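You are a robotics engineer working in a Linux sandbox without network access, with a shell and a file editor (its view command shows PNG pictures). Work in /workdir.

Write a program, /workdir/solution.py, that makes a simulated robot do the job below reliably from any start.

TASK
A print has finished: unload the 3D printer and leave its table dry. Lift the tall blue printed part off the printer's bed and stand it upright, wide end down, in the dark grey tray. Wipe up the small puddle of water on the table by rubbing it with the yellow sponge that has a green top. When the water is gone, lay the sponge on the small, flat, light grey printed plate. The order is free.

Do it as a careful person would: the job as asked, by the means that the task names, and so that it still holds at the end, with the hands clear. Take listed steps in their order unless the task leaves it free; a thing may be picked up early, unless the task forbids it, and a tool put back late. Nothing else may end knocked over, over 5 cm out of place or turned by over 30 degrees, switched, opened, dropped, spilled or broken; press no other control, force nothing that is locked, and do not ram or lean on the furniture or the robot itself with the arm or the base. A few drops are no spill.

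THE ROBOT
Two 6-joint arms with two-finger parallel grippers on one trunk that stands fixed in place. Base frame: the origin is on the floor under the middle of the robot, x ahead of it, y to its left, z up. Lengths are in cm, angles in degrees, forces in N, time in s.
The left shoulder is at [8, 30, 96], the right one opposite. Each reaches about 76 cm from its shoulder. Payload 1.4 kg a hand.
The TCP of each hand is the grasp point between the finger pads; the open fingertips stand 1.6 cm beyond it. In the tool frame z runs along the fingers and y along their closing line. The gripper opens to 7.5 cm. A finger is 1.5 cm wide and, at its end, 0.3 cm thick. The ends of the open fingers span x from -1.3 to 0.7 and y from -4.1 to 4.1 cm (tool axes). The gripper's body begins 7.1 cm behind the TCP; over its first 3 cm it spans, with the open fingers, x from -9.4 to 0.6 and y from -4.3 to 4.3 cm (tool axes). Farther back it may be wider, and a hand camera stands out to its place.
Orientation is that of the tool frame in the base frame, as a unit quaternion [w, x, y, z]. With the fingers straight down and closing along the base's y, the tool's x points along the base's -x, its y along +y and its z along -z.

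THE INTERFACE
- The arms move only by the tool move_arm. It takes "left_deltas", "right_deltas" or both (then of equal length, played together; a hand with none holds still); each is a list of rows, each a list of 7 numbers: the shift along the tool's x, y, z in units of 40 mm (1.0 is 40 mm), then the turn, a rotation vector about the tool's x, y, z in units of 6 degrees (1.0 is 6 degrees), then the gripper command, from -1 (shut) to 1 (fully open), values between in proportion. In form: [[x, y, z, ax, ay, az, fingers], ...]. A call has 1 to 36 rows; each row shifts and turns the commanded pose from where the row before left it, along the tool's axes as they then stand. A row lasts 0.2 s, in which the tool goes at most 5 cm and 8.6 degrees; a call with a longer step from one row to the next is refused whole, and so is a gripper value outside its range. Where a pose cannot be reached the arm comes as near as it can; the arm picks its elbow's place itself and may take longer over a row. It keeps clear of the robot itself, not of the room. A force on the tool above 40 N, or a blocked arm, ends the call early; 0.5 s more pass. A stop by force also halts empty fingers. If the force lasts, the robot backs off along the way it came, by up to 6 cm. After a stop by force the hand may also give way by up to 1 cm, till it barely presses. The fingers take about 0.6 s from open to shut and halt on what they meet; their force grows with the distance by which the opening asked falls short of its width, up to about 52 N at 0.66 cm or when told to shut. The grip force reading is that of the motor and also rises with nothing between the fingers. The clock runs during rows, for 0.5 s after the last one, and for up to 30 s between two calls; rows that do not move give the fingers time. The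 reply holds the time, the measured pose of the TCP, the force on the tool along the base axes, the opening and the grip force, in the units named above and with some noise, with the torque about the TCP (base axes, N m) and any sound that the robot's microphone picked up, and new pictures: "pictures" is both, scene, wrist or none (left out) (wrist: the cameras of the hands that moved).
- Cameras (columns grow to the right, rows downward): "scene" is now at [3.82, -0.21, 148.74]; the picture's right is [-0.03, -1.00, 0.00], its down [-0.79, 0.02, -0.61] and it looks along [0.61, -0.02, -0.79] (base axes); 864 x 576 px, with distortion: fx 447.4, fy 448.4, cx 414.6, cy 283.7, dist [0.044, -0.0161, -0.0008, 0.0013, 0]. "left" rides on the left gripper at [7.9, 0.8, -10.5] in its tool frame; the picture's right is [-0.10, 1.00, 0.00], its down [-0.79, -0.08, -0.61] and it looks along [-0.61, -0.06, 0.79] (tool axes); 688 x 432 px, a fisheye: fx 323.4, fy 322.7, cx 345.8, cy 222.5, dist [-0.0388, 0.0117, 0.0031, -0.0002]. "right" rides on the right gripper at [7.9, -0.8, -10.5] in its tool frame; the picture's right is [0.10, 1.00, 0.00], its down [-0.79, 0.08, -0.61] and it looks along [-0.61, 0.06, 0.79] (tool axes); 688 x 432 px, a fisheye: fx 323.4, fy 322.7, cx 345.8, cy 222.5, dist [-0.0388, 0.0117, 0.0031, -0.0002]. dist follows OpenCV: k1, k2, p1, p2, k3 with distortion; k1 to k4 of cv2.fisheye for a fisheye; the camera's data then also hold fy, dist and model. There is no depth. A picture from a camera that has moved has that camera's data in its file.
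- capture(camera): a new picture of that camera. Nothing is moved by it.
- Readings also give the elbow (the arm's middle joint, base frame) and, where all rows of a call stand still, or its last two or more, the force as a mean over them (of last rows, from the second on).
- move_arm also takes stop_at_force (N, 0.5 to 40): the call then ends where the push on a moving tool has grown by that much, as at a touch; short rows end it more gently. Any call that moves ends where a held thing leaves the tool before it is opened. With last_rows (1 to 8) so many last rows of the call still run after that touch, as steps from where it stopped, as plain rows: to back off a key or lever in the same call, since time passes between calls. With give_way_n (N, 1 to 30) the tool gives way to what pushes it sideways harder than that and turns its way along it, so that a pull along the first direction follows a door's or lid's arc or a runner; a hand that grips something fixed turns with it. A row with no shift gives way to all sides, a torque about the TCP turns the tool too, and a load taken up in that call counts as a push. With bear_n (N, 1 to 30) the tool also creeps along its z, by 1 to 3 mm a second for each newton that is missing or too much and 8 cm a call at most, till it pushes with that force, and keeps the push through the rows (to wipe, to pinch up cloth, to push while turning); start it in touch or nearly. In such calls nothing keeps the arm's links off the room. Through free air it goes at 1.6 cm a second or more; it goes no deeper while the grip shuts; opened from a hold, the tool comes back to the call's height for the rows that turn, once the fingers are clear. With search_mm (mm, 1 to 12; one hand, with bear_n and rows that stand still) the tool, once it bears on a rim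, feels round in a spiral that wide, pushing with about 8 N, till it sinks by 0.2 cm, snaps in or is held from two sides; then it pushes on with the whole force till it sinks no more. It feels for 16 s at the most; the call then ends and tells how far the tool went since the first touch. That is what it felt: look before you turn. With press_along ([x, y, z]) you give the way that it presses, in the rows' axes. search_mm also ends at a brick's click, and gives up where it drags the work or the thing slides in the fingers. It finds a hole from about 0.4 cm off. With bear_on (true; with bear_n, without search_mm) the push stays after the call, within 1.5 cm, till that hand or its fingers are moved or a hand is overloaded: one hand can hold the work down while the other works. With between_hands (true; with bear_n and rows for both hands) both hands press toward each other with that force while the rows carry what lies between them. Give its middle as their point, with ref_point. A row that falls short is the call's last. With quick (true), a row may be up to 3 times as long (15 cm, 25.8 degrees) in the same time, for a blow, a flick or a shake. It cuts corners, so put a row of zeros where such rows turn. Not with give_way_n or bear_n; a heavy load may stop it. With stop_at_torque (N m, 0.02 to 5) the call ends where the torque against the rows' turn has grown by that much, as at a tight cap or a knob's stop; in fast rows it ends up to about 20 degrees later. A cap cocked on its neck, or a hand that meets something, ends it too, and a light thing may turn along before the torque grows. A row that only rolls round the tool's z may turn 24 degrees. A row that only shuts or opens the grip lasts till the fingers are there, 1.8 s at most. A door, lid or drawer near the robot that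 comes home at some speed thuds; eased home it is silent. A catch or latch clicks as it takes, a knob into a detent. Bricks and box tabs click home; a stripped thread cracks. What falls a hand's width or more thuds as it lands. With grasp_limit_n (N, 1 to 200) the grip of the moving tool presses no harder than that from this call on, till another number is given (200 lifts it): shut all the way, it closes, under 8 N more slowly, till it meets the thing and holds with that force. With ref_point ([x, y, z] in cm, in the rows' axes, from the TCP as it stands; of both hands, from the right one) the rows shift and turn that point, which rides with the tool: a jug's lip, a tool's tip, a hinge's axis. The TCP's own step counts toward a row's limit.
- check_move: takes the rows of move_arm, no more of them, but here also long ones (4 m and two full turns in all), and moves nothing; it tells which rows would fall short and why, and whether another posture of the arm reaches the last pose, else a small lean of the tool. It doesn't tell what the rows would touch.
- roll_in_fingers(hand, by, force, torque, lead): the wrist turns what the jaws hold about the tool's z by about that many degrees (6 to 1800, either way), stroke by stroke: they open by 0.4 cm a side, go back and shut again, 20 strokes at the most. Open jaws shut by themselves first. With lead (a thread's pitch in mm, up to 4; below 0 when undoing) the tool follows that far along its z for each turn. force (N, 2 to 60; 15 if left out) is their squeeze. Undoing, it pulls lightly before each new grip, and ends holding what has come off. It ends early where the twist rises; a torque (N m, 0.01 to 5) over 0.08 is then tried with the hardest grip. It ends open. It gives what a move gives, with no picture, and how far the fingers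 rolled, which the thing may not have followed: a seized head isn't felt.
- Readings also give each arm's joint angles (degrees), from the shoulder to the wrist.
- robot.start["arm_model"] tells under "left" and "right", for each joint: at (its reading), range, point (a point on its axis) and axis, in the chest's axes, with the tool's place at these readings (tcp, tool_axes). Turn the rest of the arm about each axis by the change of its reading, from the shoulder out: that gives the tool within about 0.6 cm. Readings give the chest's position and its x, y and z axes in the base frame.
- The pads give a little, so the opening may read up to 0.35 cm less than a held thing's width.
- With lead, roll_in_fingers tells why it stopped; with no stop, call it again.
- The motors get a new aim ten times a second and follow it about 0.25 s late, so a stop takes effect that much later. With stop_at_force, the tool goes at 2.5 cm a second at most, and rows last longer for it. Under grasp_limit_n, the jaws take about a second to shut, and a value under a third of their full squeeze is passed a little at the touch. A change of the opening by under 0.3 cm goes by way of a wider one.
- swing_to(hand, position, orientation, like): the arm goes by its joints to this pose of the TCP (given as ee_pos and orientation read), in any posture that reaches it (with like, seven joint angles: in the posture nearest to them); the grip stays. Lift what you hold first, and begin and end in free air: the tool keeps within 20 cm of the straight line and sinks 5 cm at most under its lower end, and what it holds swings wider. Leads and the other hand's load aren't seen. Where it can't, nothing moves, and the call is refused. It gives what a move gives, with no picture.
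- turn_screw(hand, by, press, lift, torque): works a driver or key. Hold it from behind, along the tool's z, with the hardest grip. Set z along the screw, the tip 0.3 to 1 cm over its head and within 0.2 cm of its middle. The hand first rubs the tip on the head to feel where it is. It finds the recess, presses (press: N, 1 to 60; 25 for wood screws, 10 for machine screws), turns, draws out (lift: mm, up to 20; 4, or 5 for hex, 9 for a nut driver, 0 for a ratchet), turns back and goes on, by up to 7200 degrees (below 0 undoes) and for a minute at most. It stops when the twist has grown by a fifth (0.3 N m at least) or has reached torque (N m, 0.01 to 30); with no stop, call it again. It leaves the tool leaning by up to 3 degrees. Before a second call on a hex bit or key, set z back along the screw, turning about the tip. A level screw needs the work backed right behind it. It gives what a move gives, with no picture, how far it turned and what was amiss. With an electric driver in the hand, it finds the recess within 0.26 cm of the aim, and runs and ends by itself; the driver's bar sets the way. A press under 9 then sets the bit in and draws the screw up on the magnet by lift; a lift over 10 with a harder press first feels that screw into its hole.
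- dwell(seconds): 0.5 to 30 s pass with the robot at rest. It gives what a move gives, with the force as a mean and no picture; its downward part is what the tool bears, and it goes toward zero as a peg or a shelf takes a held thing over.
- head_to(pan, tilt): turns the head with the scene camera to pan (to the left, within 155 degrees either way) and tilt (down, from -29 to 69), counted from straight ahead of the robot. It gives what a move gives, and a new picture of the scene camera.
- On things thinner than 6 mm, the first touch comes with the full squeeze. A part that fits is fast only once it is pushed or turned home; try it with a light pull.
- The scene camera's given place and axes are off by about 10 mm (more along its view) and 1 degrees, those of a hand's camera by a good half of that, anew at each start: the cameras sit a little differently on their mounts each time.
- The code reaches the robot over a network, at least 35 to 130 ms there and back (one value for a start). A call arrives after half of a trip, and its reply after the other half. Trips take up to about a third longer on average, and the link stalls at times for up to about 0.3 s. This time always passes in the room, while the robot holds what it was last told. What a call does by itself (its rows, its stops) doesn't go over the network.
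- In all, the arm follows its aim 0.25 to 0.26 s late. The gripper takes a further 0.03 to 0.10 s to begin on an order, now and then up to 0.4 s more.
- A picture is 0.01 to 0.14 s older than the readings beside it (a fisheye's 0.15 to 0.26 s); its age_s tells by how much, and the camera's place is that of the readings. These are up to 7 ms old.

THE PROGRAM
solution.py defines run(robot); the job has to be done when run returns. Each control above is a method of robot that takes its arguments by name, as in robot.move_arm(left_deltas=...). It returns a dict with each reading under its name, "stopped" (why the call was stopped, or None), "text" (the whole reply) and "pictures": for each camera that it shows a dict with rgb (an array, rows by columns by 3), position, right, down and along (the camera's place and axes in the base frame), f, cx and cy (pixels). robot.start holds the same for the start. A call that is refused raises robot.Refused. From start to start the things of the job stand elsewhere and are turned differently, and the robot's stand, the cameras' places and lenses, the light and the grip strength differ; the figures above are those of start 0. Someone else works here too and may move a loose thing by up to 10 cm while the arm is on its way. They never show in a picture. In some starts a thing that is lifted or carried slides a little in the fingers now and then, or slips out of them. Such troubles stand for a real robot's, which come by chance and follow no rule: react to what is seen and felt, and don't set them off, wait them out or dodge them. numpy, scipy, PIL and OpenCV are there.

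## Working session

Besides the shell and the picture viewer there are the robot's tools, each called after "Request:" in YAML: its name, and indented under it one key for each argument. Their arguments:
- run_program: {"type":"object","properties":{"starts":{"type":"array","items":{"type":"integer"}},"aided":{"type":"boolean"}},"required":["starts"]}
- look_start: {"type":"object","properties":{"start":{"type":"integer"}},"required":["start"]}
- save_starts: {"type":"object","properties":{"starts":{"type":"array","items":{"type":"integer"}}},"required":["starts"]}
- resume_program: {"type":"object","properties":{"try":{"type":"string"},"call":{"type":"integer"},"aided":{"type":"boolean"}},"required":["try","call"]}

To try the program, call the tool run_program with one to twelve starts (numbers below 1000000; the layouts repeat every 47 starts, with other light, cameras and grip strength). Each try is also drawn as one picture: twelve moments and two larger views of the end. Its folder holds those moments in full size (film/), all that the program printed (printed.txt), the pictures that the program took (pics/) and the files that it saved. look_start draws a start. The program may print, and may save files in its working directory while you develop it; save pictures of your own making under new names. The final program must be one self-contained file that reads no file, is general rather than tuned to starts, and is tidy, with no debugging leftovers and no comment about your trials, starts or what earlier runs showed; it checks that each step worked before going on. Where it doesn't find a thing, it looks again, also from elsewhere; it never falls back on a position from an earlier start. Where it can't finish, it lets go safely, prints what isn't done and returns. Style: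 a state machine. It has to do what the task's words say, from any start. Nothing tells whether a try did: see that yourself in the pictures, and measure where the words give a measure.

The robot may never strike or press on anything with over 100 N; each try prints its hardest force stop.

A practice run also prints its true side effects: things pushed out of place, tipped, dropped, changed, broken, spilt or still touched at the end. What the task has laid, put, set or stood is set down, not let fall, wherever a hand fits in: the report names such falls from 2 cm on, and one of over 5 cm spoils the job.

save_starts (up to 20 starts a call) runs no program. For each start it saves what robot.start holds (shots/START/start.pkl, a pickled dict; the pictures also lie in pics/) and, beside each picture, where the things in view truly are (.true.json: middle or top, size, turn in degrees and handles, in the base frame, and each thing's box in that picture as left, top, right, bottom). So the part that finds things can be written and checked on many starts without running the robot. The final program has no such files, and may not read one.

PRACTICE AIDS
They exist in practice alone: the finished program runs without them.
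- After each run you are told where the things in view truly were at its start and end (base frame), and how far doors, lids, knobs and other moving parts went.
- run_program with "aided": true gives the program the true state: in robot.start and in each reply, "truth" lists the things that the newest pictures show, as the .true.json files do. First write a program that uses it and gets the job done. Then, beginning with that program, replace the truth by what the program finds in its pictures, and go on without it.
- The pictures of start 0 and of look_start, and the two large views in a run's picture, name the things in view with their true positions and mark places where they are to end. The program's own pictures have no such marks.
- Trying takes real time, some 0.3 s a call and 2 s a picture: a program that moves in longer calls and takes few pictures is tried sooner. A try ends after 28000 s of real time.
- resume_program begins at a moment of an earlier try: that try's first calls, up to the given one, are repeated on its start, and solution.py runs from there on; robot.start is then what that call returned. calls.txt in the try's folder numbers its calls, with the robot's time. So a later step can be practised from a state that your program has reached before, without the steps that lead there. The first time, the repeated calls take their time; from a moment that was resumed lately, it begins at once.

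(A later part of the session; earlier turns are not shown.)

```bash
cd /workdir/dev; cp final_v5.py ../solution.py; cat p3_job.py
```

```text
# ---------------------------------------------------------------- choosing poses

def choose(candidates, merit):
    return max(candidates, key=merit)


def lean_of(up):
    """The tool's lean at which this direction in tool axes points up."""
    return float(np.degrees(np.arctan2(-up[0], -up[2])))


def hand_pose(held, at, heading, lean):
    """The tool's pose that brings the middle of a held thing's underside to a point."""
    axes = tool_axes(heading, lean)
    return Pose(at - axes @ held.at, axes)


def placing(arm, held, at, heading, lean):
    """The same pose as the arm reads it, with the errors that were found at the grip."""
    return hand_pose(held, at + arm.height_error * UP, heading, lean + arm.lean_error)


def rests_on(thing, support, shape, margin):
    offset = np.abs(support.local(thing.at)[:2])
    return bool(np.all(offset < np.array(shape.size[:2]) / 2 - margin)) and thing.tilt < 20


def plan_part_grip(arm, part):
    """The steepest grip on the stem that leaves some reach to spare: a steep hand keeps its camera high."""
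    point = part.place(PART_GRIP_HEIGHT * UP)
    heading = arm.heading_to(point)

    def gripping(lean, short):
        return Pose(point - short * towards(heading), tool_axes(heading, lean))

    def merit(choice):
        lean, short = choice
        leeway = arm.leeway(gripping(*choice))
        return 20 * min(leeway, LEAST_SPARE) + 0.15 * min(leeway, 2.4) - 0.03 * lean - 0.4 * short ** 2

    return gripping(*choose(product(range(*PART_GRIP_LEAN), np.arange(0, 3.5, 0.15)), merit))


def gripped_lying(grip, part):
    """The fallen part's pose in tool axes once the shutting fingers have turned it into line."""
    stem = part.local(grip.at)[2] * UP
    axes = tool_axes(0, lean_of(part.axes[:, 2] @ grip.axes)).T
    return Pose(grip.local(part.place(stem)) * [1, 0, 1] - axes @ stem, axes)


def can_stand(held):
    """Whether a part held like this can be set on its foot with the hand camera clear of the table."""
    return 0 < lean_of(held.axes[:, 2]) < PART_GRIP_LEAN[1] and held.inverse().at[2] > PART_GRIP_HEIGHT - 0.5


def plan_pick_up(arm, things, printer_front):
    """A grip from above on the fallen part's stem, if there is one: best one that can also stand it up."""
    part = things[PART]
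    edges = np.vstack([pose.place(shape.edges()) for shape, pose in things.items() if shape is not PART])
    foot = np.vstack([FOOT.pieces[0] * [share, share, 1] for share in (0.0, 0.5, 1.0)])
    fingers = np.vstack(arm.fingers())
    tips = [[0.0, side * (arm.width / 2 + 0.2), z] for side in (-1, 1) for z in (-1.0, 1.5)]

    def gripping(height, skew, lean, roll):
        heading = bearing(part.axes[:, 2]) + skew
        return Pose(part.place(height * UP) + (0.4 + 0.04 * abs(roll)) * UP,
                    turn(roll * towards(heading)) @ tool_axes(heading, lean))

    def spare(grip):
        gaps = cdist(grip.place(HAND_CAMERA), edges), cdist(HAND_CAMERA, gripped_lying(grip, part).place(foot))
        return [min(arm.leeway(grip), arm.leeway(grip.shifted(-5 * grip.axes[:, 2]))) - LEAST_SPARE,
                min(map(np.min, gaps)) - HAND_CAMERA_RADIUS - 0.3,
                cdist(grip.place(tips)[:, :2], edges[:, :2]).min() - 0.5,
                printer_front - grip.place(fingers)[:, 0].max()]

    def merit(choice):
        height, skew, lean, roll = choice
        grip = gripping(*choice)
        return (2 * np.minimum(spare(grip), 1.2).sum() + 3.5 * can_stand(gripped_lying(grip, part)) + 0.2 * height
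                - 0.08 * abs(wrap(skew, 180)) - 0.06 * abs(roll) - 0.02 * lean)

    skews = [flip + skew for flip in (0, 180) for skew in (0, -15, 15, -30, 30)]
    choices = product((11.8, 10.2, 8.8, 7.5), skews, range(-12, 45, 7), range(-20, 21, 10))
    choices = [choice for choice in choices if min(spare(gripping(*choice))) > 0]
    return gripping(*choose(choices, merit)) if choices else None


def plan_lay_down(arm, held, table):
    """A pose that lays the fallen part on a free spot, turned so that a grip that can stand it up is in reach."""
    lean = lean_of(held.axes[:, 2])
    lean -= np.sign(lean) * ON_ITS_SIDE.tilt
    height = ON_ITS_SIDE.place(held.inverse().at[2] * UP)[2] + 0.4 + arm.height_error

    def laying(spot, twist):
        return Pose(spot + height * UP, tool_axes(arm.heading_to(spot) + twist, lean))

    def merit(choice):
        pose = laying(*choice)
        part = pose @ held
        steep = Pose(part.place(PART_GRIP_HEIGHT * UP), tool_axes(bearing(part.axes[:, 2]), -5))
        reach = min(arm.leeway(p.shifted(rise * UP)) for p in (pose, steep) for rise in (0, HOVER + 2))
        room = table.room_at([part.at, pose.at, pose.place(HAND_CAMERA[1])]) - [5, 5, 1]
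        return min(reach, 2.0) + min(*room, 2.0) + 3 * min(reach, *room, 0.8) - 0.01 * flat_distance(pose.at, arm.pose.at)

    return laying(*choose(product(grid((34, 54, 4, 48), TABLE_Z, 3).reshape(-1, 3), range(-100, 101, 20)), merit))


def plan_set_down(arm, held, things):
    """A pose that stands the part in the tray while the low hand camera clears the rim and the table.

    The hand comes from the left of the head's line of sight, so that the head sees the part's foot.
    """
    tray = things[TRAY]
    ahead = towards(arm.heading_to(tray.at))
    edges = np.vstack([pose.place(shape.edges()) for shape, pose in things.items() if shape is not PART])

    def setting(along, across, twist, tip):
        spot = tray.place([along, across, TRAY_FLOOR + PART.size[0] / 2 * np.sin(np.radians(tip))])
        heading = arm.heading_to(spot) + twist
        return spot - CREEP * towards(heading), heading, lean_of(held.axes[:, 2]) - tip

    def merit(choice):
        along, across, twist, tip = choice
        camera = hand_pose(held, *setting(*choice)).shifted(CREEP / 2 * ahead).place(HAND_CAMERA)
        gap = min(cdist(camera, edges).min(), camera[:, 2].min() - TABLE_Z - TRAY_FLOOR) - HAND_CAMERA_RADIUS
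        leeway = arm.leeway(placing(arm, held, *setting(*choice)).shifted(HOVER * UP))
        nearer = (tray.axes[:, 0] @ ahead) * along <= 0
        return (min(gap, 1.8) + min(gap, 0.7) + 2 * min(leeway, 1.5) - 0.04 * tip - 0.003 * abs(twist + 10)
                - 0.02 * max(twist, 0) - (0.07 if nearer else 0.3) * abs(along) - 1.2 * abs(across))

    choices = product((0, -1.5, 1.5, -3, 3), (0, -1, 1), range(-30, 11, 10), range(0, 16, 3))
    return placing(arm, held, *setting(*choose(choices, merit)))


def plan_sponge_grip(arm, sponge, goals):
    """A grip across the sponge, leaning as far as it takes to reach the places where it has to go."""

    def gripping(lean, flip, roll):
        point = sponge.place([0, 0, SPONGE_GRIP_HEIGHT + 0.03 * abs(roll)])
        return Pose(point, turn(roll * sponge.axes[:, 0]) @ tool_axes(sponge.yaw + flip, lean))

    def merit(choice):
        lean, _, roll = choice
        grip = gripping(*choice)
        poses = [grip, grip.shifted(-7 * grip.axes[:, 2])]
        poses += [Pose(at_height(goal, TABLE_Z + 9), tool_axes(arm.heading_to(goal), lean)) for goal in goals]
        return min(*map(arm.leeway, poses), 1.5) - 0.04 * abs(lean - 32) - 0.06 * abs(roll)

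    return gripping(*choose(product(range(24, 47, 2), (0, 180), range(-15, 16, 3)), merit))


def plan_tip(arm, sponge):
    """A pose beside the upper half of the green side of a sponge on its edge, and the push from there."""
    push = -sponge.axes[:, 2]
    beside = sponge.place(SPONGE.middle) + 2.8 * UP - 4.5 * push
    poses = [Pose(beside, tool_axes(bearing(push) + side, lean)) for side in (-90, 90) for lean in (10, 20, 30, 40)]
    return choose(poses, lambda p: min(arm.leeway(p), arm.leeway(p.shifted(7.5 * push)), 2.0)), 7.5 * push


def plan_wipe(arm, held, table, water, part):
    """The hand's path: down on the dry table beside the water, across it, then to and fro.

    Where a thing is in the way a stroke ends short of it, by as much as the water allows. The squeezed
    sponge is narrower than its outline.
    """
    margin = np.clip(table.room_at(water).min() - WIPE_OVERLAP, *WIPE_MARGIN)
    middle, lean = water.mean(axis=0), lean_of(held.axes[:, 2])
    footprint = SPONGE.edges(1.5) * [1, 1, 0]

    def room(at, heading):
        return min(table.room_at(Pose.upright(at, heading).place(footprint)).min() - margin,
                   arm.freedom(placing(arm, held, at, heading, lean), part) - LEAST_SPARE)

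    def beside(heading, side):
        way = towards(heading + side)
        return middle + way * (((water - middle) @ way).max() + (footprint @ towards(side)).max() + 1.0)

    def merit(choice):
        twist, side = choice
        heading = arm.heading_to(middle) + twist
        rooms = [min(room(at, heading), 2.2) for at in np.linspace(beside(heading, side), middle, 3)]
        above = arm.leeway(placing(arm, held, beside(heading, side) + HOVER * UP, heading, lean))
        return (np.dot(rooms, [1.0, 0.2, 0.6]) + 2 * min(above, 1.3) - 0.01 * abs(twist)
                + 0.3 * abs(np.sin(np.radians(side))))

    def passable(start, end):
        return all(room(at, heading) > 0 for at in np.linspace(end, start, 4, endpoint=False))

    twist, side = choose(product((0, -15, 15, -30, 30), range(0, 360, 45)), merit)
    heading = arm.heading_to(middle) + twist
    lanes = (0, -2.2, 2.2, -2.2, 2.2, 0)
    strokes = [-5.0 * towards(side)] + [[x, y * (-1) ** k, 0] for k, x in enumerate(lanes) for y in (-4.8, 4.8)]
    detours = sorted(grid((-7, 7.5, -7, 7.5), 0, 0.5).reshape(-1, 3), key=np.linalg.norm)
    path = [beside(heading, side)]
    for stroke in strokes:
        ends = middle + turn(UP * heading) @ stroke + detours
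        path.append(next((end for end in ends if passable(path[-1], end)), path[-1]))
    return [placing(arm, held, at, heading, lean) for at in path]


def plan_lay(arm, held, plate, part):
    """A pose that lays the sponge on the plate, as nearly along it as the arm allows."""
    spot = plate.place([0, 0, PLATE.size[2]])

    def laying(skew):
        heading = plate.yaw + skew
        return hand_pose(held, spot - CREEP * towards(heading), heading, lean_of(held.axes[:, 2]))

    def merit(skew):
        pose = laying(skew)
        return min(arm.freedom(pose, part), arm.leeway(pose.shifted(HOVER * UP)), 1.2) - 0.02 * abs(wrap(skew, 180))

    return laying(choose(range(-180, 180, 6), merit))


def plan_lookouts(arm, goal, part):
    """Poses near a goal from which the hand camera sees past the sponge, the freest first."""
    side = goal.axes[:, 1]
    back = np.cross(UP, side)
    poses = [goal.shifted(way) for way in (HOVER * UP + 3 * back + 9 * side, HOVER * UP + 3 * back - 9 * side,
                                           11 * UP + 5 * back)]
    return sorted((p for p in poses if arm.freedom(p, part) > 0.3), key=lambda p: -arm.freedom(p, part))


def plan_put_down(arm, held, table, part):
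    """A pose that sets a held thing on a dry spot of the table, where a steep hand can grip it again."""
    lean = lean_of(held.axes[:, 2])
    water = table.puddle()

    def putting(spot, lean):
        return placing(arm, held, spot, arm.heading_to(spot), lean)

    def merit(spot):
        pose = putting(spot, low_lean)
        room = table.room_at([spot, *pose.place(HAND_CAMERA)]) - [5, 2, 2]
        dry = np.inf if water is None else cdist([spot], water).min() - 10
        reach = min(arm.freedom(pose, part), arm.leeway(putting(spot, min(lean, PART_GRIP_LEAN[0]))))
        return min(*room, dry, reach, 3.0) - 0.03 * flat_distance(spot, arm.pose.at)

    low_lean = min(lean, max(lean - 15, 85))
    return putting(choose(grid((38, 62, -44, 44), TABLE_Z, 4).reshape(-1, 3), merit), low_lean)


# ---------------------------------------------------------------- the job

class State(Enum):
    PREPARE = auto()
    SURVEY = auto()
    APPROACH_PART = auto()
    GRASP_PART = auto()
    FETCH_PART = auto()
    LIFT_PART = auto()
    REGRIP_PART = auto()
    PICK_UP_PART = auto()
    TURN_PART = auto()
    SET_PART = auto()
    TIP_SPONGE = auto()
    GRASP_SPONGE = auto()
    CHECK_WATER = auto()
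    WIPE = auto()
    LAY_SPONGE = auto()
    RECOVER = auto()
    PUT_DOWN = auto()
    FINISHED = auto()


class Job:
    """Each state has a method of its name, which returns the next state or raises StepFailed."""

    def __init__(self, robot):
        self.robot = robot
        self.left, self.right = self.arms = Arm(robot, "left"), Arm(robot, "right")
        self.head = Head(robot, self.arms)
        self.visits = Counter()
        self.things = {}            # shape -> pose, as last seen
        self.sponge_view = None     # the picture in which the sponge was last seen
        self.obstacle = None        # the tall part's last known pose, which the right arm keeps clear of
        self.printer_front = FREE_TABLE_END - 10.0      # x of its keys and bed, until the part on the bed shows it
        self.target = None          # the part's pose as the hand that goes for it has measured it
        self.origin = None          # where that hand has gripped the part, till the part is clear of that place
        self.held = None            # the pose in tool axes of what is being carried
        self.puddle = None          # where the water was first seen
        self.viewpoint = 0          # which of the views showed it; the water is checked from there
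        self.table = None           # the last map of the table from that viewpoint
        self.water = None           # the points that are wet on that map
        self.cramped = None         # those of them that lay close to a thing when they were wiped
        self.undone = ["nothing has been done"]

    def run(self):
        state = State.PREPARE
        while state is not State.FINISHED:
            self.visits[state] += 1
            try:
                state = getattr(self, state.name.lower())()
            except (StepFailed, self.robot.Refused) as trouble:
                print(f"{state.name} failed: {trouble}")
                state = State.RECOVER if self.visits[State.RECOVER] < SETBACKS + 2 * ATTEMPTS else State.FINISHED
        print("Not done: " + "; ".join(self.undone) + "." if self.undone else "The job is done.")

    def may_try(self, state):
        return self.visits[state] < ATTEMPTS and self.visits[State.RECOVER] < SETBACKS

    @property
    def fallen(self):
        return PART in self.things and self.things[PART].tilt > 45

    # -------- seeing and checking

    def views(self):
        """Pictures of the table: from the head, turned this way and that, then from the left hand."""
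        for angles in HEAD_ANGLES:
            view = self.head.look(angles)
            self.head.hide_arms(view)
            yield view
        for lookout in LOOKOUTS:
            yield self.left.look_from(*lookout)

    def look_round(self, wanted):
        """Finds the things and the water; looks again from elsewhere while something wanted is missing.

        The faintest specks count only while the sponge is in the hand; those that outlast the wipes are grain.
< truncated lines 324-434 >
...(heading, min(lean_of(grip.axes[2]), 88))), FAST, 1.5)
            else:
                arm.reach(stage, SLOW, 0.6)
            seen = measure_part(arm.look(), part)
            if not seen:
                raise StepFailed("the hand camera does not see the blue part")
            expected, part = part, levelled(seen, arm.pose)
            if np.linalg.norm(part.at - expected.at) < 0.7 + distances[0] / 4:
                distances.pop(0)
            if not distances:
                self.target = part
                return State.GRASP_PART
        raise StepFailed("the hand did not get in line with the blue part")

    def grasp_part(self):
        """Shuts the fingers once the hand camera shows the stem between them."""
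        arm, part = self.left, self.target
        goal = plan_part_grip(arm, part)
        for _ in range(7):
            arm.reach(goal, GENTLE, 0.5)
            seen = measure_part(arm.look(), part)
            if not seen:    # the bed's edge hides the part from a hand that is too low
                goal = arm.raised(part.at[2] + PART_GRIP_HEIGHT + 1.5 - arm.pose.at[2])
                continue
            self.target = part = levelled(seen, arm.pose)
            hand = Pose.upright(arm.pose.at, arm.heading)
            depth, aside, above = hand.local(part.place(PART_GRIP_HEIGHT * UP))
            goal = plan_part_grip(arm, part)
            at_limit = hand.local(goal.at)[0] < 0.25
            if depth < GRIP_DEPTH[0] or (depth > GRIP_DEPTH[1] and not at_limit):
                continue
            if abs(aside) < 0.6 and abs(above) < 0.8:
                break
            goal = arm.raised(above).shifted(aside * hand.axes[:, 1])
        else:
            raise StepFailed("the hand did not get round the blue part")
        if depth > GRIP_DEPTH[1] and self.visits[State.FETCH_PART] < 2:
            return State.FETCH_PART
        self.held = arm.pose.inverse() @ seen
        arm.height_error = part.at[2] - self.things[PART].at[2]
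        arm.lean_error = lean_of(arm.pose.axes[2]) - lean_of(self.held.axes[:, 2])
        arm.shut(PART_GRIP_FORCE)
        if not 2.3 < arm.width < 3.8:
            arm.open()
            raise StepFailed("the fingers did not close on the stem")
        self.origin = arm.pose
        return State.LIFT_PART

    def fetch_part(self):
        """Slides a part at the end of the arm's reach a little nearer; lower down the fingers reach farther."""
        arm = self.left
        back = -towards(arm.heading)
        arm.reach(arm.raised(self.target.at[2] + PART_FETCH_HEIGHT - arm.pose.at[2]), GENTLE, 0.6)
        arm.shut(PINCH_FORCE)
        if arm.holding:
            arm.shift(1.8 * back + 0.3 * UP, speed=GENTLE / 2)
        arm.let_go()
        arm.shift(1.5 * back + UP, 1.5 * back + 2 * UP, speed=GENTLE)
        return State.GRASP_PART

    def lift_part(self):
        """Lifts the part clear of the bed's clips, and sees that it is, before drawing it out of the printer."""
        arm = self.left
        for height in PART_LIFT + np.array([2.0, 3.5, 5.0]):
            arm.move(arm.raised(self.origin.at[2] + height - arm.pose.at[2]), speed=SLOW)
            _, seen = self.feel_and_see(arm, PART)
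            if seen and self.held.inverse().at[2] > PART_LOOSE_HEIGHT and self.visits[State.REGRIP_PART] < 3:
                return State.REGRIP_PART
            if seen and (arm.pose @ self.held).at[2] > self.target.at[2] + PART_LIFT:
                break
        else:
            print("The blue part was not seen to come up.")
            return State.PUT_DOWN
        if on_bed(self.things[PART]):
            back = -towards(arm.heading)
            arm.shift(1.5 * back + UP, speed=1.0 if arm.spare_reach(arm.pose) < NEARLY_STRAIGHT else SLOW)
            way = back * (DRAW_OUT - flat_distance(arm.pose.at, self.origin.at))
            arm.shift(0.3 * way + UP, 0.7 * way, speed=SLOW)
        self.origin = None
        return State.SET_PART

    def regrip_part(self):
        """Stands a part that has slid down in the fingers back where it was, to grip it anew."""
        arm = self.left
        arm.reach(arm.raised(self.target.at[2] - (arm.pose @ self.held).at[2]), GENTLE, 0.5)
        arm.let_go()
        return State.GRASP_PART

    def pick_up_part(self):
        """Lines the fingers up over the stem of a part that has fallen over, grips it and lifts it as it lies."""
        arm, part = self.left, self.things[PART]
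        arm.open(PICK_UP_OPENING)
        grip, distance = plan_pick_up(arm, self.things, self.printer_front), 12.0
        if not grip:
            arm.open()
            raise StepFailed("the fallen part lies where the hand cannot get at it")
        stem = part.local(grip.at)[2] * UP
        arm.go_aside(34, 33, 0, 40)
        for _ in range(7):
            arm.reach(arm.stand_off(grip, -distance * grip.axes[:, 2]),
                      *((FAST, 1.5) if distance > 10 else (SLOW, 0.3)))
            seen = measure_fallen(arm.look(), part)
            if not seen or flat_distance(seen.at, self.things[PART].at) > 4:
                raise StepFailed("the hand camera does not show the fallen part where it was seen from afar")
            grip, part = grip.shifted(seen.place(stem) - part.place(stem)), seen
            miss = np.abs(grip.local(arm.pose.at)[:2])
            if distance < 10 and miss[0] < 1.0 and miss[1] < 0.5:
                break
            distance = 6.0
        else:
            raise StepFailed("the hand did not get over the fallen part")
        for distance in (3.0, 0.0):
            arm.reach(grip.shifted(-distance * grip.axes[:, 2]), SLOW, 0.35)
        self.held, self.origin = gripped_lying(arm.pose, part), None
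        arm.height_error = part.place(stem)[2] - self.things[PART].place(stem)[2]
        arm.shut(PART_GRIP_FORCE)
        if not 2.3 < arm.width < 3.8:
            arm.open()
            raise StepFailed("the fingers did not close on the stem")
        arm.shift(3 * UP, -HOVER * arm.pose.axes[:, 2], speed=SLOW)
        return State.TURN_PART

    def turn_part(self):
        """Turns the part upright. One that could not be gripped for that is first laid nearer to the arm."""
        arm = self.left
        if not can_stand(self.held):
            return State.PUT_DOWN
        spot = np.array([50.0, 26.0, TABLE_Z + HOVER + 2])
        arm.move(placing(arm, self.held, spot, arm.heading_to(spot), lean_of(self.held.axes[:, 2])), speed=STEADY)
        self.feel_and_see(arm, PART)
        self.things[PART] = arm.pose @ self.held
        if self.fallen:
            raise StepFailed("the blue part did not come upright")
        return State.SET_PART

    def set_part(self):
        """Carries the part low till it hangs over the tray as that lies now, and lowers it till it stands."""
        arm = self.left
        for _ in range(5):
            self.feel_and_see(arm, PART)
            self.see_tray()
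            goal = plan_set_down(arm, self.held, self.things)
            above = goal.shifted(HOVER * UP)
            if np.linalg.norm(above.at - arm.pose.at) < 3.5:
                break
            if arm.pose.at[2] > above.at[2] + 3:
                arm.shift(UP * (above.at[2] + 1 - arm.pose.at[2]))
            arm.reach(above, tolerance=1.0)
        else:
            raise StepFailed("the part did not get over the tray")
        if arm.touch_down(goal) > 1.6:
            arm.shift(HOVER * UP)
            raise StepFailed("the part came to rest above the tray's floor")
        self.obstacle = Pose.upright(at_height((arm.pose @ self.held).at, TABLE_Z + TRAY_FLOOR))
        arm.let_go()
        self.leave(arm)
        return State.SURVEY

    def see_tray(self):
        """Finds the tray relative to the foot of the part in the hand."""
        for angles in HEAD_ANGLES:
            view = self.head.look(angles)
            part = (self.left.pose @ self.held).shifted(-self.left.height_error * UP)
            foot = find_foot(view, part)
            if foot:
                self.head.learn(FOOT, view, foot, part)
            self.head.hide_arms(view)
            view.hide(view.silhouette(PART.pieces, part), 3)
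            tray = find_flat(view, TRAY, self.things[TRAY])
            if tray:
                self.things[TRAY] = tray
                return
            self.left.shift(8 * towards(self.left.heading + 135))
        raise StepFailed("the tray is not in sight")

    def tip_sponge(self):
        """Pushes a sponge that stands on its edge over, so that it lies with the green side up."""
        arm = self.right
        start, push = plan_tip(arm, self.things[SPONGE])
        arm.move(arm.stand_off(start, 7 * UP))
        arm.open(0.5)
        arm.reach(start, SLOW, 0.6)
        arm.shift(push, speed=SLOW)
        self.leave(arm)
        arm.open()
        return State.SURVEY

    def grasp_sponge(self):
        """Lines the fingers up over the sponge before they sink: one that brushes it would tip it up."""
        arm, sponge = self.right, self.things[SPONGE]
        goals = [self.things[PLATE].at] if PLATE in self.things else []
        if self.water is not None:
            goals.append(self.puddle + 2 * towards(arm.heading_to(self.puddle)))
        grip, distance = plan_sponge_grip(arm, sponge, goals), 12.0
        for _ in range(9):
            arm.reach(arm.stand_off(grip, -distance * grip.axes[:, 2]),
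                      *((FAST, 1.5) if distance > 10 else (SLOW, 0.3)))
            sponge = measure_flat(arm.look(), SPONGE, sponge, arm.pose)
            if not sponge:
                raise StepFailed("the hand camera does not see the sponge")
            grip = plan_sponge_grip(arm, sponge, goals)
            miss = np.abs(grip.local(arm.pose.at)[:2])
            if distance < 10 and miss[0] < 1.2 and miss[1] < 0.25 and arm.error(Pose(arm.pose.at, grip.axes)) < 1:
                break
            distance = 5.0 if miss.max() < 4 else 12.0
        else:
            raise StepFailed("the hand did not get over the sponge")
        view, first_seen = self.sponge_view, self.things[SPONGE]
        if not view.fisheye and flat_distance(sponge.at, first_seen.at) < 3.5:
            self.head.learn(SPONGE, view, first_seen, Pose(at_height(sponge.at, first_seen.at[2]), sponge.axes))
        for distance in (4.2, 3.4, 2.4, 0.0):
            arm.reach(grip.shifted(-distance * grip.axes[:, 2]), SLOW, 0.35)
        held = arm.pose.inverse() @ sponge
        self.held = Pose(held.at * [1, 0, 1], tool_axes(0, lean_of(held.axes[:, 2])).T)
        arm.height_error = sponge.at[2] - first_seen.at[2]
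        arm.shut(SPONGE_GRIP_FORCE)
        if arm.width < SPONGE_HOLD_WIDTH and self.may_try(State.GRASP_SPONGE):
            arm.open()
            raise StepFailed("the fingers have no good hold of the sponge")
        arm.shift(-6 * arm.pose.axes[:, 2])
        self.feel_and_see(arm, SPONGE)
        return State.CHECK_WATER

    def check_water(self):
        """Close to a thing the strokes end short and can leave a trace too faint to see, so there it wipes twice."""
        arm = self.right
        arm.go_aside(43, 42, 15, lean_of(self.held.axes[:, 2]))
        self.feel_and_see(arm, SPONGE)
        self.look_round((PLATE,))
        if arm.width < SPONGE_HOLD_WIDTH and self.may_try(State.PUT_DOWN):
            return State.PUT_DOWN
        if self.water is None and self.visits[State.WIPE] == 1:
            self.water = self.cramped
        if self.water is not None and self.may_try(State.WIPE):
            return State.WIPE
        return State.LAY_SPONGE

    def wipe(self):
        arm = self.right
        cramped = self.table.room_at(self.water) < WIPE_OVERLAP + WIPE_MARGIN[1]
        self.cramped = self.water[cramped] if cramped.any() else None
        path = plan_wipe(arm, self.held, self.table, self.water, self.obstacle)
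        arm.move(arm.stand_off(path[0].shifted(HOVER * UP), 3 * UP))
        arm.touch_down(path[0])
        arm.shift(*np.diff([pose.at for pose in path], axis=0), speed=6.0)
        arm.shift(HOVER * UP)
        return State.CHECK_WATER

    def lay_sponge(self):
        """Measures the plate with the hand camera, past the sponge, and lowers the sponge on to it."""
        arm, plate, part = self.right, self.things.get(PLATE), self.obstacle
        if not plate:
            raise StepFailed("the plate is not in sight")
        seen = None
        for lookout in plan_lookouts(arm, plan_lay(arm, self.held, plate, part), part):
            arm.reach(lookout, FAST, 1.5)
            view, _ = self.feel_and_see(arm, SPONGE)
            view.hide(view.silhouette(SPONGE.pieces, arm.pose @ self.held), 12)
            view.balance(plate.at)
            seen = measure_flat(view, PLATE, plate.shifted(arm.height_error * UP), arm.pose)
            if seen:
                break
        if not (seen and flat_distance(seen.at, plate.at) < 3.2) and self.visits[State.LAY_SPONGE] < 3:
            raise StepFailed("the hand camera does not show the plate where it was seen from afar")
        goal = plan_lay(arm, self.held, seen or plate.shifted(arm.height_error * UP), part)
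        arm.move(goal.shifted(HOVER * UP), speed=STEADY)
        arm.touch_down(goal)
        arm.shift(SINK_STEP * UP, speed=SLOW)
        arm.let_go()
        self.leave(arm)
        return State.SURVEY

    def recover(self):
        """Takes up the work again with what is still in a hand; clears an empty hand away."""
        for arm in self.arms:
            arm.wait(1.2)   # fingers that have lost their load take this long to shut
        carrying = State.LIFT_PART if self.origin else State.TURN_PART if self.fallen else State.SET_PART
        for arm, last_step, first_step in ((self.left, carrying, carrying),
                                           (self.right, State.LAY_SPONGE, State.CHECK_WATER)):
            if arm.holding and self.may_try(last_step):
                return first_step
            if arm.holding and self.visits[State.PUT_DOWN] < ATTEMPTS:
                return State.PUT_DOWN
        for arm in self.arms:
            if arm.pose.at[0] > 26:
                arm.open()
                self.leave(arm)
        return State.SURVEY

    def put_down(self):
        """Sets the thing in the hand back, or on a free spot of the table, to grip it anew or to give up on it."""
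        if self.left.holding and self.fallen:
            arm, goal = self.left, plan_lay_down(self.left, self.held, self.table)
        elif self.left.holding:
            arm, goal = self.left, self.origin or plan_put_down(self.left, self.held, self.table, None)
        else:
            arm, goal = self.right, plan_put_down(self.right, self.held, self.table, self.obstacle)
        arm.rise_to(goal.at[2] + HOVER)
        arm.move(goal.shifted(HOVER * UP), speed=STEADY)
        arm.touch_down(goal)
        arm.let_go()
        self.leave(arm)
        return State.SURVEY


def run(robot):
    Job(robot).run()
```

```bash
cd /workdir/dev; sed -n 318,440p p3_job.py; cat harness.py; cat inject7.py; cat l3.py
```

```text
            yield self.left.look_from(*lookout)

    def look_round(self, wanted):
        """Finds the things and the water; looks again from elsewhere while something wanted is missing.

        The faintest specks count only while the sponge is in the hand; those that outlast the wipes are grain.
        """
        contrast = SPECK_CONTRAST * ((1.0 if self.right.holding else 1.5) + 0.2 * self.visits[State.WIPE])
        plate, self.things = self.things.get(PLATE), {}
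        for count, view in enumerate(self.views()):
            found = self.find_things(view, plate)
            if SPONGE not in self.things:
                self.sponge_view = view
            self.things = {**found, **self.things}
            self.obstacle = self.things.get(PART, self.obstacle)
            table = TableMap(view, found)
            puddle = table.puddle() if self.puddle is None else None
            if puddle is not None:
                self.puddle, self.viewpoint = puddle.mean(axis=0), count
            if count == self.viewpoint:
                self.table = table
                self.water = None if self.puddle is None else table.drops(self.puddle, contrast)
            if self.puddle is not None and count >= self.viewpoint and all(shape in self.things for shape in wanted):
                return

    def find_things(self, view, last_plate):
        """A plate that the sponge covers keeps the place where it was last seen."""
        part = find_part(view)
        sponge = None if self.right.holding else find_sponge(view)
        for shape, pose in ((PART, part), (SPONGE, sponge)):
            if pose:
                view.hide(view.silhouette(shape.pieces, pose), 2)
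        tray, plate = find_flat(view, TRAY), find_flat(view, PLATE)
        covered = sponge and last_plate and flat_distance(sponge.at, last_plate.at) < 8
        if covered and not (plate and flat_distance(plate.at, last_plate.at) < FARTHEST_MOVE):
            plate = last_plate
        if sponge and plate and flat_distance(sponge.at, plate.at) < 5:
            middle = sponge.place(SPONGE.middle)
            sponge = sponge.shifted(view.on_level(view.project(middle), middle[2] + PLATE.size[2]) - middle)
        return {shape: pose for shape, pose in zip((PART, SPONGE, TRAY, PLATE), (part, sponge, tray, plate)) if pose}

    def feel_and_see(self, arm, shape):
        """Checks that the thing is still in the hand, and measures how it lies there.

        Returns the picture, and whether it showed the thing clearly.
        """
        if not arm.holding:
            raise StepFailed(f"the {shape.name} is not in the hand")
        view = arm.look()
        pose = measure_held(view, shape, arm.pose, self.held)
        if pose:
            self.held = arm.pose.inverse() @ pose
        return view, pose is not None

    def sponge_follows(self):
        """Whether the sponge keeps its place in the right hand's picture while the hand draws back."""
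        arm = self.right
        before = SPONGE.colour(arm.look()) > 0.5
        arm.shift(-4 * towards(arm.heading_to(arm.pose.at)), speed=SLOW)
        after = SPONGE.colour(arm.look()) > 0.5
        return (before & after).sum() > max(0.55 * (before | after).sum(), 4000)

    def leave(self, arm):
        """Takes a hand away from what it has let go. A sponge that has caught on a finger is lowered again."""
        place = arm.pose
        for _ in range(3):
            arm.withdraw()
            if arm is self.left or not self.sponge_follows():
                return
            print("The sponge has caught on a finger.")
            arm.reach(place, SLOW, 0.4)
        raise StepFailed("the sponge does not come off the finger")

    # -------- states

    def prepare(self):
        for arm in self.arms:
            arm.calibrate()
        return State.SURVEY

    def survey(self):
        """With the hands out of the way, sees what is left to do."""
        for arm in self.arms:
            arm.go_aside(21, 56, 60, 20)
        self.look_round((PART, TRAY, SPONGE, PLATE))
        part, tray, sponge, plate = (self.things.get(shape) for shape in (PART, TRAY, SPONGE, PLATE))
        standing = part and tray and not on_bed(part) and rests_on(part, tray, TRAY, 2.5)
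        laid = sponge and plate and rests_on(sponge, plate, PLATE, 1.5)
        checks = {"the blue part does not stand in the tray": standing,
                  "the water was not found": self.puddle is not None,
                  "the table is still wet": self.water is None,
                  "the sponge does not lie on the plate": laid}
        self.undone = [fault for fault, good in checks.items() if not good]
        if part and on_bed(part):
            self.printer_front = part.at[0] - PRINTER_FRONT
        if not standing and part and tray:
            step = State.PICK_UP_PART if self.fallen else State.APPROACH_PART
            if self.may_try(step):
                return step
        to_wipe = self.water is not None and self.may_try(State.WIPE)
        if sponge and (to_wipe or (plate and not laid)):
            step = State.TIP_SPONGE if sponge.tilt > 45 else State.GRASP_SPONGE
            if self.may_try(step):
                return step
        return State.FINISHED

    def approach_part(self):
        """Closes in on the stem by stages, measuring it anew at each."""
        arm, part = self.left, self.things[PART]
        arm.go_aside(34, 33, 0, 40)
        distances = [17.0, 8.0, 3.0]
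        for _ in range(7):
            grip = plan_part_grip(arm, part)
            heading = arm.heading_to(grip.at)
            stage = grip.shifted(-distances[0] * towards(heading))
            if distances[0] > 10:
                arm.reach(Pose(stage.at, tool_axes(heading, min(lean_of(grip.axes[2]), 88))), FAST, 1.5)
            else:
                arm.reach(stage, SLOW, 0.6)
            seen = measure_part(arm.look(), part)
            if not seen:
                raise StepFailed("the hand camera does not see the blue part")
            expected, part = part, levelled(seen, arm.pose)


# ======== development harness (not part of the final program)
import pickle as _pickle, time as _time, traceback as _tb, contextlib as _cl
np.set_printoptions(precision=2, suppress=True, linewidth=200)
_LOG = []
_STATE = ['']
_TRUTH = {}
_NAMES = {"blue part": 'blue printed part', "foot of the blue part": 'blue printed part', "tray": 'finished parts tray', "sponge": 'sponge', "plate": 'grey printed plate'}


class _Proxy:
    def __init__(s, robot):
        s._r = robot; s.start = robot.start; s.Refused = robot.Refused; s.n = 0
        _LOG.append(('start', robot.start))

    def __getattr__(s, name):
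        f = getattr(s._r, name)

        def call(**kw):
            r = f(**kw); s.n += 1
            for t in r.get('truth') or []:
                o = _TRUTH.get(t['name'])
                mine = {'blue printed part': ("FETCH_PART", "LIFT_PART", "SET_PART", "PUT_DOWN", "PICK_UP_PART", "TURN_PART"), 'sponge': ('GRASP_SPONGE', 'CHECK_WATER', 'WIPE', 'LAY_SPONGE')}.get(t['name'], ())
                if o and t['name'] in _NAMES.values() and 'centre' in t and np.linalg.norm(np.subtract(t['centre'], o['centre'])) > 1.5 and not (o['st'] in mine and (t['name'] != 'sponge' or o['st'] != 'GRASP_SPONGE' or o['centre'][2] > 94 or t['centre'][2] > 94)) and not (_STATE[0] in mine and t['centre'][2] > 94):
                    print(f"MOVED {t['name']} {o['centre']} -> {t['centre']} yaw {o.get('yaw')} -> {t.get('yaw')} at #{s.n}")
                _TRUTH[t['name']] = {**t, 'st': _STATE[0]}
            q = dict(r); q['pictures'] = {c: {**p, 'rgb': cv2.imencode('.png', np.ascontiguousarray(p['rgb']))[1]} for c, p in (r.get('pictures') or {}).items()}
            q['kw'] = kw; q['call'] = name
            _LOG.append((_STATE[0], q))
            side = 'left' if 'left_deltas' in kw else 'right' if 'right_deltas' in kw else None
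            if side:
                w, x, y, z = r[side + '_orientation']; R = Rotation.from_quat([x, y, z, w]).as_matrix()
                d = np.array(kw[side + '_deltas'])
                print(f"  #{s.n} t={r['time']} {side[0]} n={len(d)} d={np.linalg.norm(d[:, :3].sum(0)) * 4:.1f} at={np.array(r[side + '_ee_pos'])} hd={bearing(R[:, 1]) - 90:.0f} lean={lean_of(R[2]):.1f} w={r[side + '_width']} F={r[side + '_wrist_force']} {'PIC' if q['pictures'] else ''} {r['stopped'] or ''}" + (' | ' + ' '.join(l for l in r['text'].split('\n') if 'sound' in l.lower() or 'heard' in l.lower()) if 'sound' in r['text'].lower() or 'heard' in r['text'].lower() else ''))
            else:
                print(f"  #{s.n} t={r.get('time')} {name} {kw}")
            return r
        return call


def _wrap():
    g = globals()
    bf = g['best_fit']

    def best_fit_logged(view, shape, colour, guesses, *a, **k):
        p = bf(view, shape, colour, guesses, *a, **k)
        t = _TRUTH.get(_NAMES[shape.name])
        tt = f" truth {t['centre']} {t.get('yaw', '')} {t.get('tilt', '')}" if t else ''
        if p is None: print(f"    fit {shape.name} {'hand' if view.fisheye else 'head'}: NONE of {len(guesses)}{tt}")
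        else:
            sc = agreement(view, shape, colour, p)
            print(f"    fit {shape.name} {'hand' if view.fisheye else 'head'}: mid {p.place([0, 0, shape.size[2] / 2])} yaw {p.yaw:.0f} tilt {rotvec(swing(UP, p.axes[:, 2]))[:2].round(1)} agr {sc[0]:.2f}/{sc[1]:.2f}{tt}")
        _LOG[-1][1].setdefault('fits', []).append((shape.name, view.fisheye, None if p is None else (p.at, p.axes), (view.pose.at, view.pose.axes), np.packbits(view.clear), [(q.at, q.axes) for q in guesses]))
        return p
    g['best_fit'] = best_fit_logged
    td = Arm.touch_down

    def td_logged(self, z):
        print('    touch_down to', z.at)
        d = td(self, z); print(f'    touch {d:.2f} above expected, height_error {self.height_error:.2f}'); return d
    Arm.touch_down = td_logged
    lg = Arm.let_go

    def lg_logged(self):
        if _TRUTH and self.side == 'left':
            self.wait(0.2, pictures='wrist'); t = _TRUTH['blue printed part']
            print('    release', t['centre'], t.get('tilt'), 'hand', self.pose.at, 'hd', round(self.heading))
        lg(self)
    Arm.let_go = lg_logged
    for st in State:
        if hasattr(Job, st.name.lower()):
            def mk(f, n):
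                def h(self):
                    _STATE[0] = n; print('==', n)
                    out = f(self)
                    if n == 'PREPARE': print('    corr', [a.pose.axes.T @ a.look().given.axes @ a.camera_correction.at for a in self.arms] if 0 else [a.camera_correction.at for a in self.arms])
                    if n in ('SURVEY', 'CHECK_WATER'): print('    water', None if self.water is None else (self.water.mean(0), len(self.water) * CELL ** 2), self.undone if n == 'SURVEY' else '', 'headcorr', self.head.correction.at, rotvec(self.head.correction.axes))
                    if self.held is not None and n not in ('SURVEY', 'RECOVER'): print(f'    held at {self.held.at} lean {lean_of(self.held.axes[:, 2]):.1f}')
                    return out
                return h
            setattr(Job, st.name.lower(), mk(getattr(Job, st.name.lower()), st.name))


_wrap()
_run = run


def run(robot):
    try:
        with open('trace.txt', 'w') as f, _cl.redirect_stdout(f):
            _run(_Proxy(robot))
    except Exception:
        _tb.print_exc(); print(_tb.format_exc())
    finally:
        _pickle.dump(_LOG, open('log.pkl', 'wb'))
        if _TRUTH:
            for a, b in (('blue printed part', 'finished parts tray'), ('sponge', 'grey printed plate')):
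                if a in _TRUTH and b in _TRUTH:
                    print(a[:6], Pose.upright(_TRUTH[b]['centre'], _TRUTH[b]['yaw']).local(_TRUTH[a]['centre']).round(1), _TRUTH[a].get('tilt', ''), end='; ')
        lines = open('trace.txt').read().split('\n')
        print(' '.join(l[3:] if l.startswith('==') else '\n' + l + '\n' for l in lines if l and not l.startswith(' ')).replace('PREPARE SURVEY APPROACH_PART GRASP_PART LIFT_PART SET_PART SURVEY', 'part-ok').replace('GRASP_SPONGE CHECK_WATER WIPE CHECK_WATER LAY_SPONGE SURVEY', 'sponge-ok'))


_lk = Arm.wait
def _wait_logged(self, seconds, **o):
    r = _lk(self, seconds, **o)
    if _STATE[0] in ("PICK_UP_PART", "TURN_PART") and o.get('pictures') and 'blue printed part' in _TRUTH:
        t = _TRUTH['blue printed part']; print('    part', t['centre'], t.get('yaw'), t.get('tilt'), 'gf', r[self.side + '_gripper_force'])
    return r
Arm.wait = _wait_logged


# ======== fault injection (development only): the part is let fall on the way; the run ends once it stands
_done = set()
_sp = Job.set_part
def _set_part(self):
    if not _done:
        _done.add(1)
        rng = np.random.default_rng(int(_LOG[0][1]['pictures']['scene']['f'] * 1000) + SEED)
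        arm, tray = self.left, self.things[TRAY]
        share, way = rng.uniform(0.15, 0.9), rng.uniform(0, 360)
        arm.shift(UP * (TABLE_Z + 18 - arm.pose.at[2]))
        at = at_height(arm.pose.at + share * (tray.at - arm.pose.at), TABLE_Z + 16.5) - 3 * towards(0)
        axes = turn(np.cross(UP, towards(way)) * 33) @ tool_axes(arm.heading_to(at), lean_of(self.held.axes[:, 2]))
        print(f'INJECT drop share {share:.2f} way {way:.0f}')
        arm.move(Pose(at, axes), speed=STEADY); arm.open()
        arm.move(Pose(arm.pose.at + 3 * UP, tool_axes(arm.heading_to(at), 70)))
        raise StepFailed('injected')
    return _sp(self)
Job.set_part = _set_part
_sv = Job.survey
def _survey(self):
    s = _sv(self)
    t = _TRUTH.get('blue printed part')
    if _done and t: print(f"[{t['centre']} tilt {t.get('tilt')}]")
    return State.FINISHED if s is State.GRASP_SPONGE else s
Job.survey = _survey
_pp = plan_pick_up
def plan_pick_up(arm, things, front):
    g = _pp(arm, things, front)
    if g:
        h = gripped_lying(g, things[PART])
        print('plan h%.1f hd%+.0f rho%+.0f roll%.0f lee%.1f dir%.0f' % (h.inverse().at[2], wrap(bearing(g.axes[:, 1]) - 90 - arm.heading_to(g.at)), lean_of(h.axes[:, 2]), 90 - arccos(g.axes[2, 1]), arm.leeway(g), bearing(things[PART].axes[:, 2])))
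    return g
from w1 import *
import time
np.set_printoptions(precision=2,suppress=True,linewidth=200)
st=pickle.load(open('/workdir/shots/0/start.pkl','rb'));arm=Arm(FakeRobot(st),'left');arm.width=5.8
v=View(pic('/workdir/runs/053_start261767/pics/060_scene.png'));th=Job.find_things(J,v,None);T=TableMap(v,th)
def desc(g,p):
    h=gripped_lying(g,p);return 'h%.1f hd%+4.0f rho%+4.0f lee%.1f %s'%(h.inverse().at[2],wrap(bearing(g.axes[:,1])-90-arm.heading_to(g.at)),lean_of(h.axes[:,2]),arm.leeway(g),'STAND' if can_stand(h) else '')
def one(a):
    x,y,yaw=a;p=Pose.upright([x,y,TABLE_Z],yaw)@ON_ITS_SIDE;t=time.time()
    g=plan_pick_up(arm,{**th,PART:p},73)
    if not g: return f'{a} none'
    s=f'{a} '+desc(g,p);h=gripped_lying(g,p)
    if not can_stand(h):
        arm.pose=g;l=plan_lay_down(arm,h,T);q=l@h
        s+=f' -> lay {l.at} lee {arm.leeway(l):.1f} tilt {q.tilt:.0f} foot {q.at}'
        g=plan_pick_up(arm,{**th,PART:q},73);s+=' -> '+(desc(g,q) if g else 'none')
    return s+f' {time.time()-t:.1f}s'
if __name__=='__main__':
    with Pool() as P:
        for r in P.map(one,[(x,y,yaw) for x,y in((50,22),(57,12),(64,20),(63.5,-4)) for yaw in range(0,360,45)]): print(r)
```

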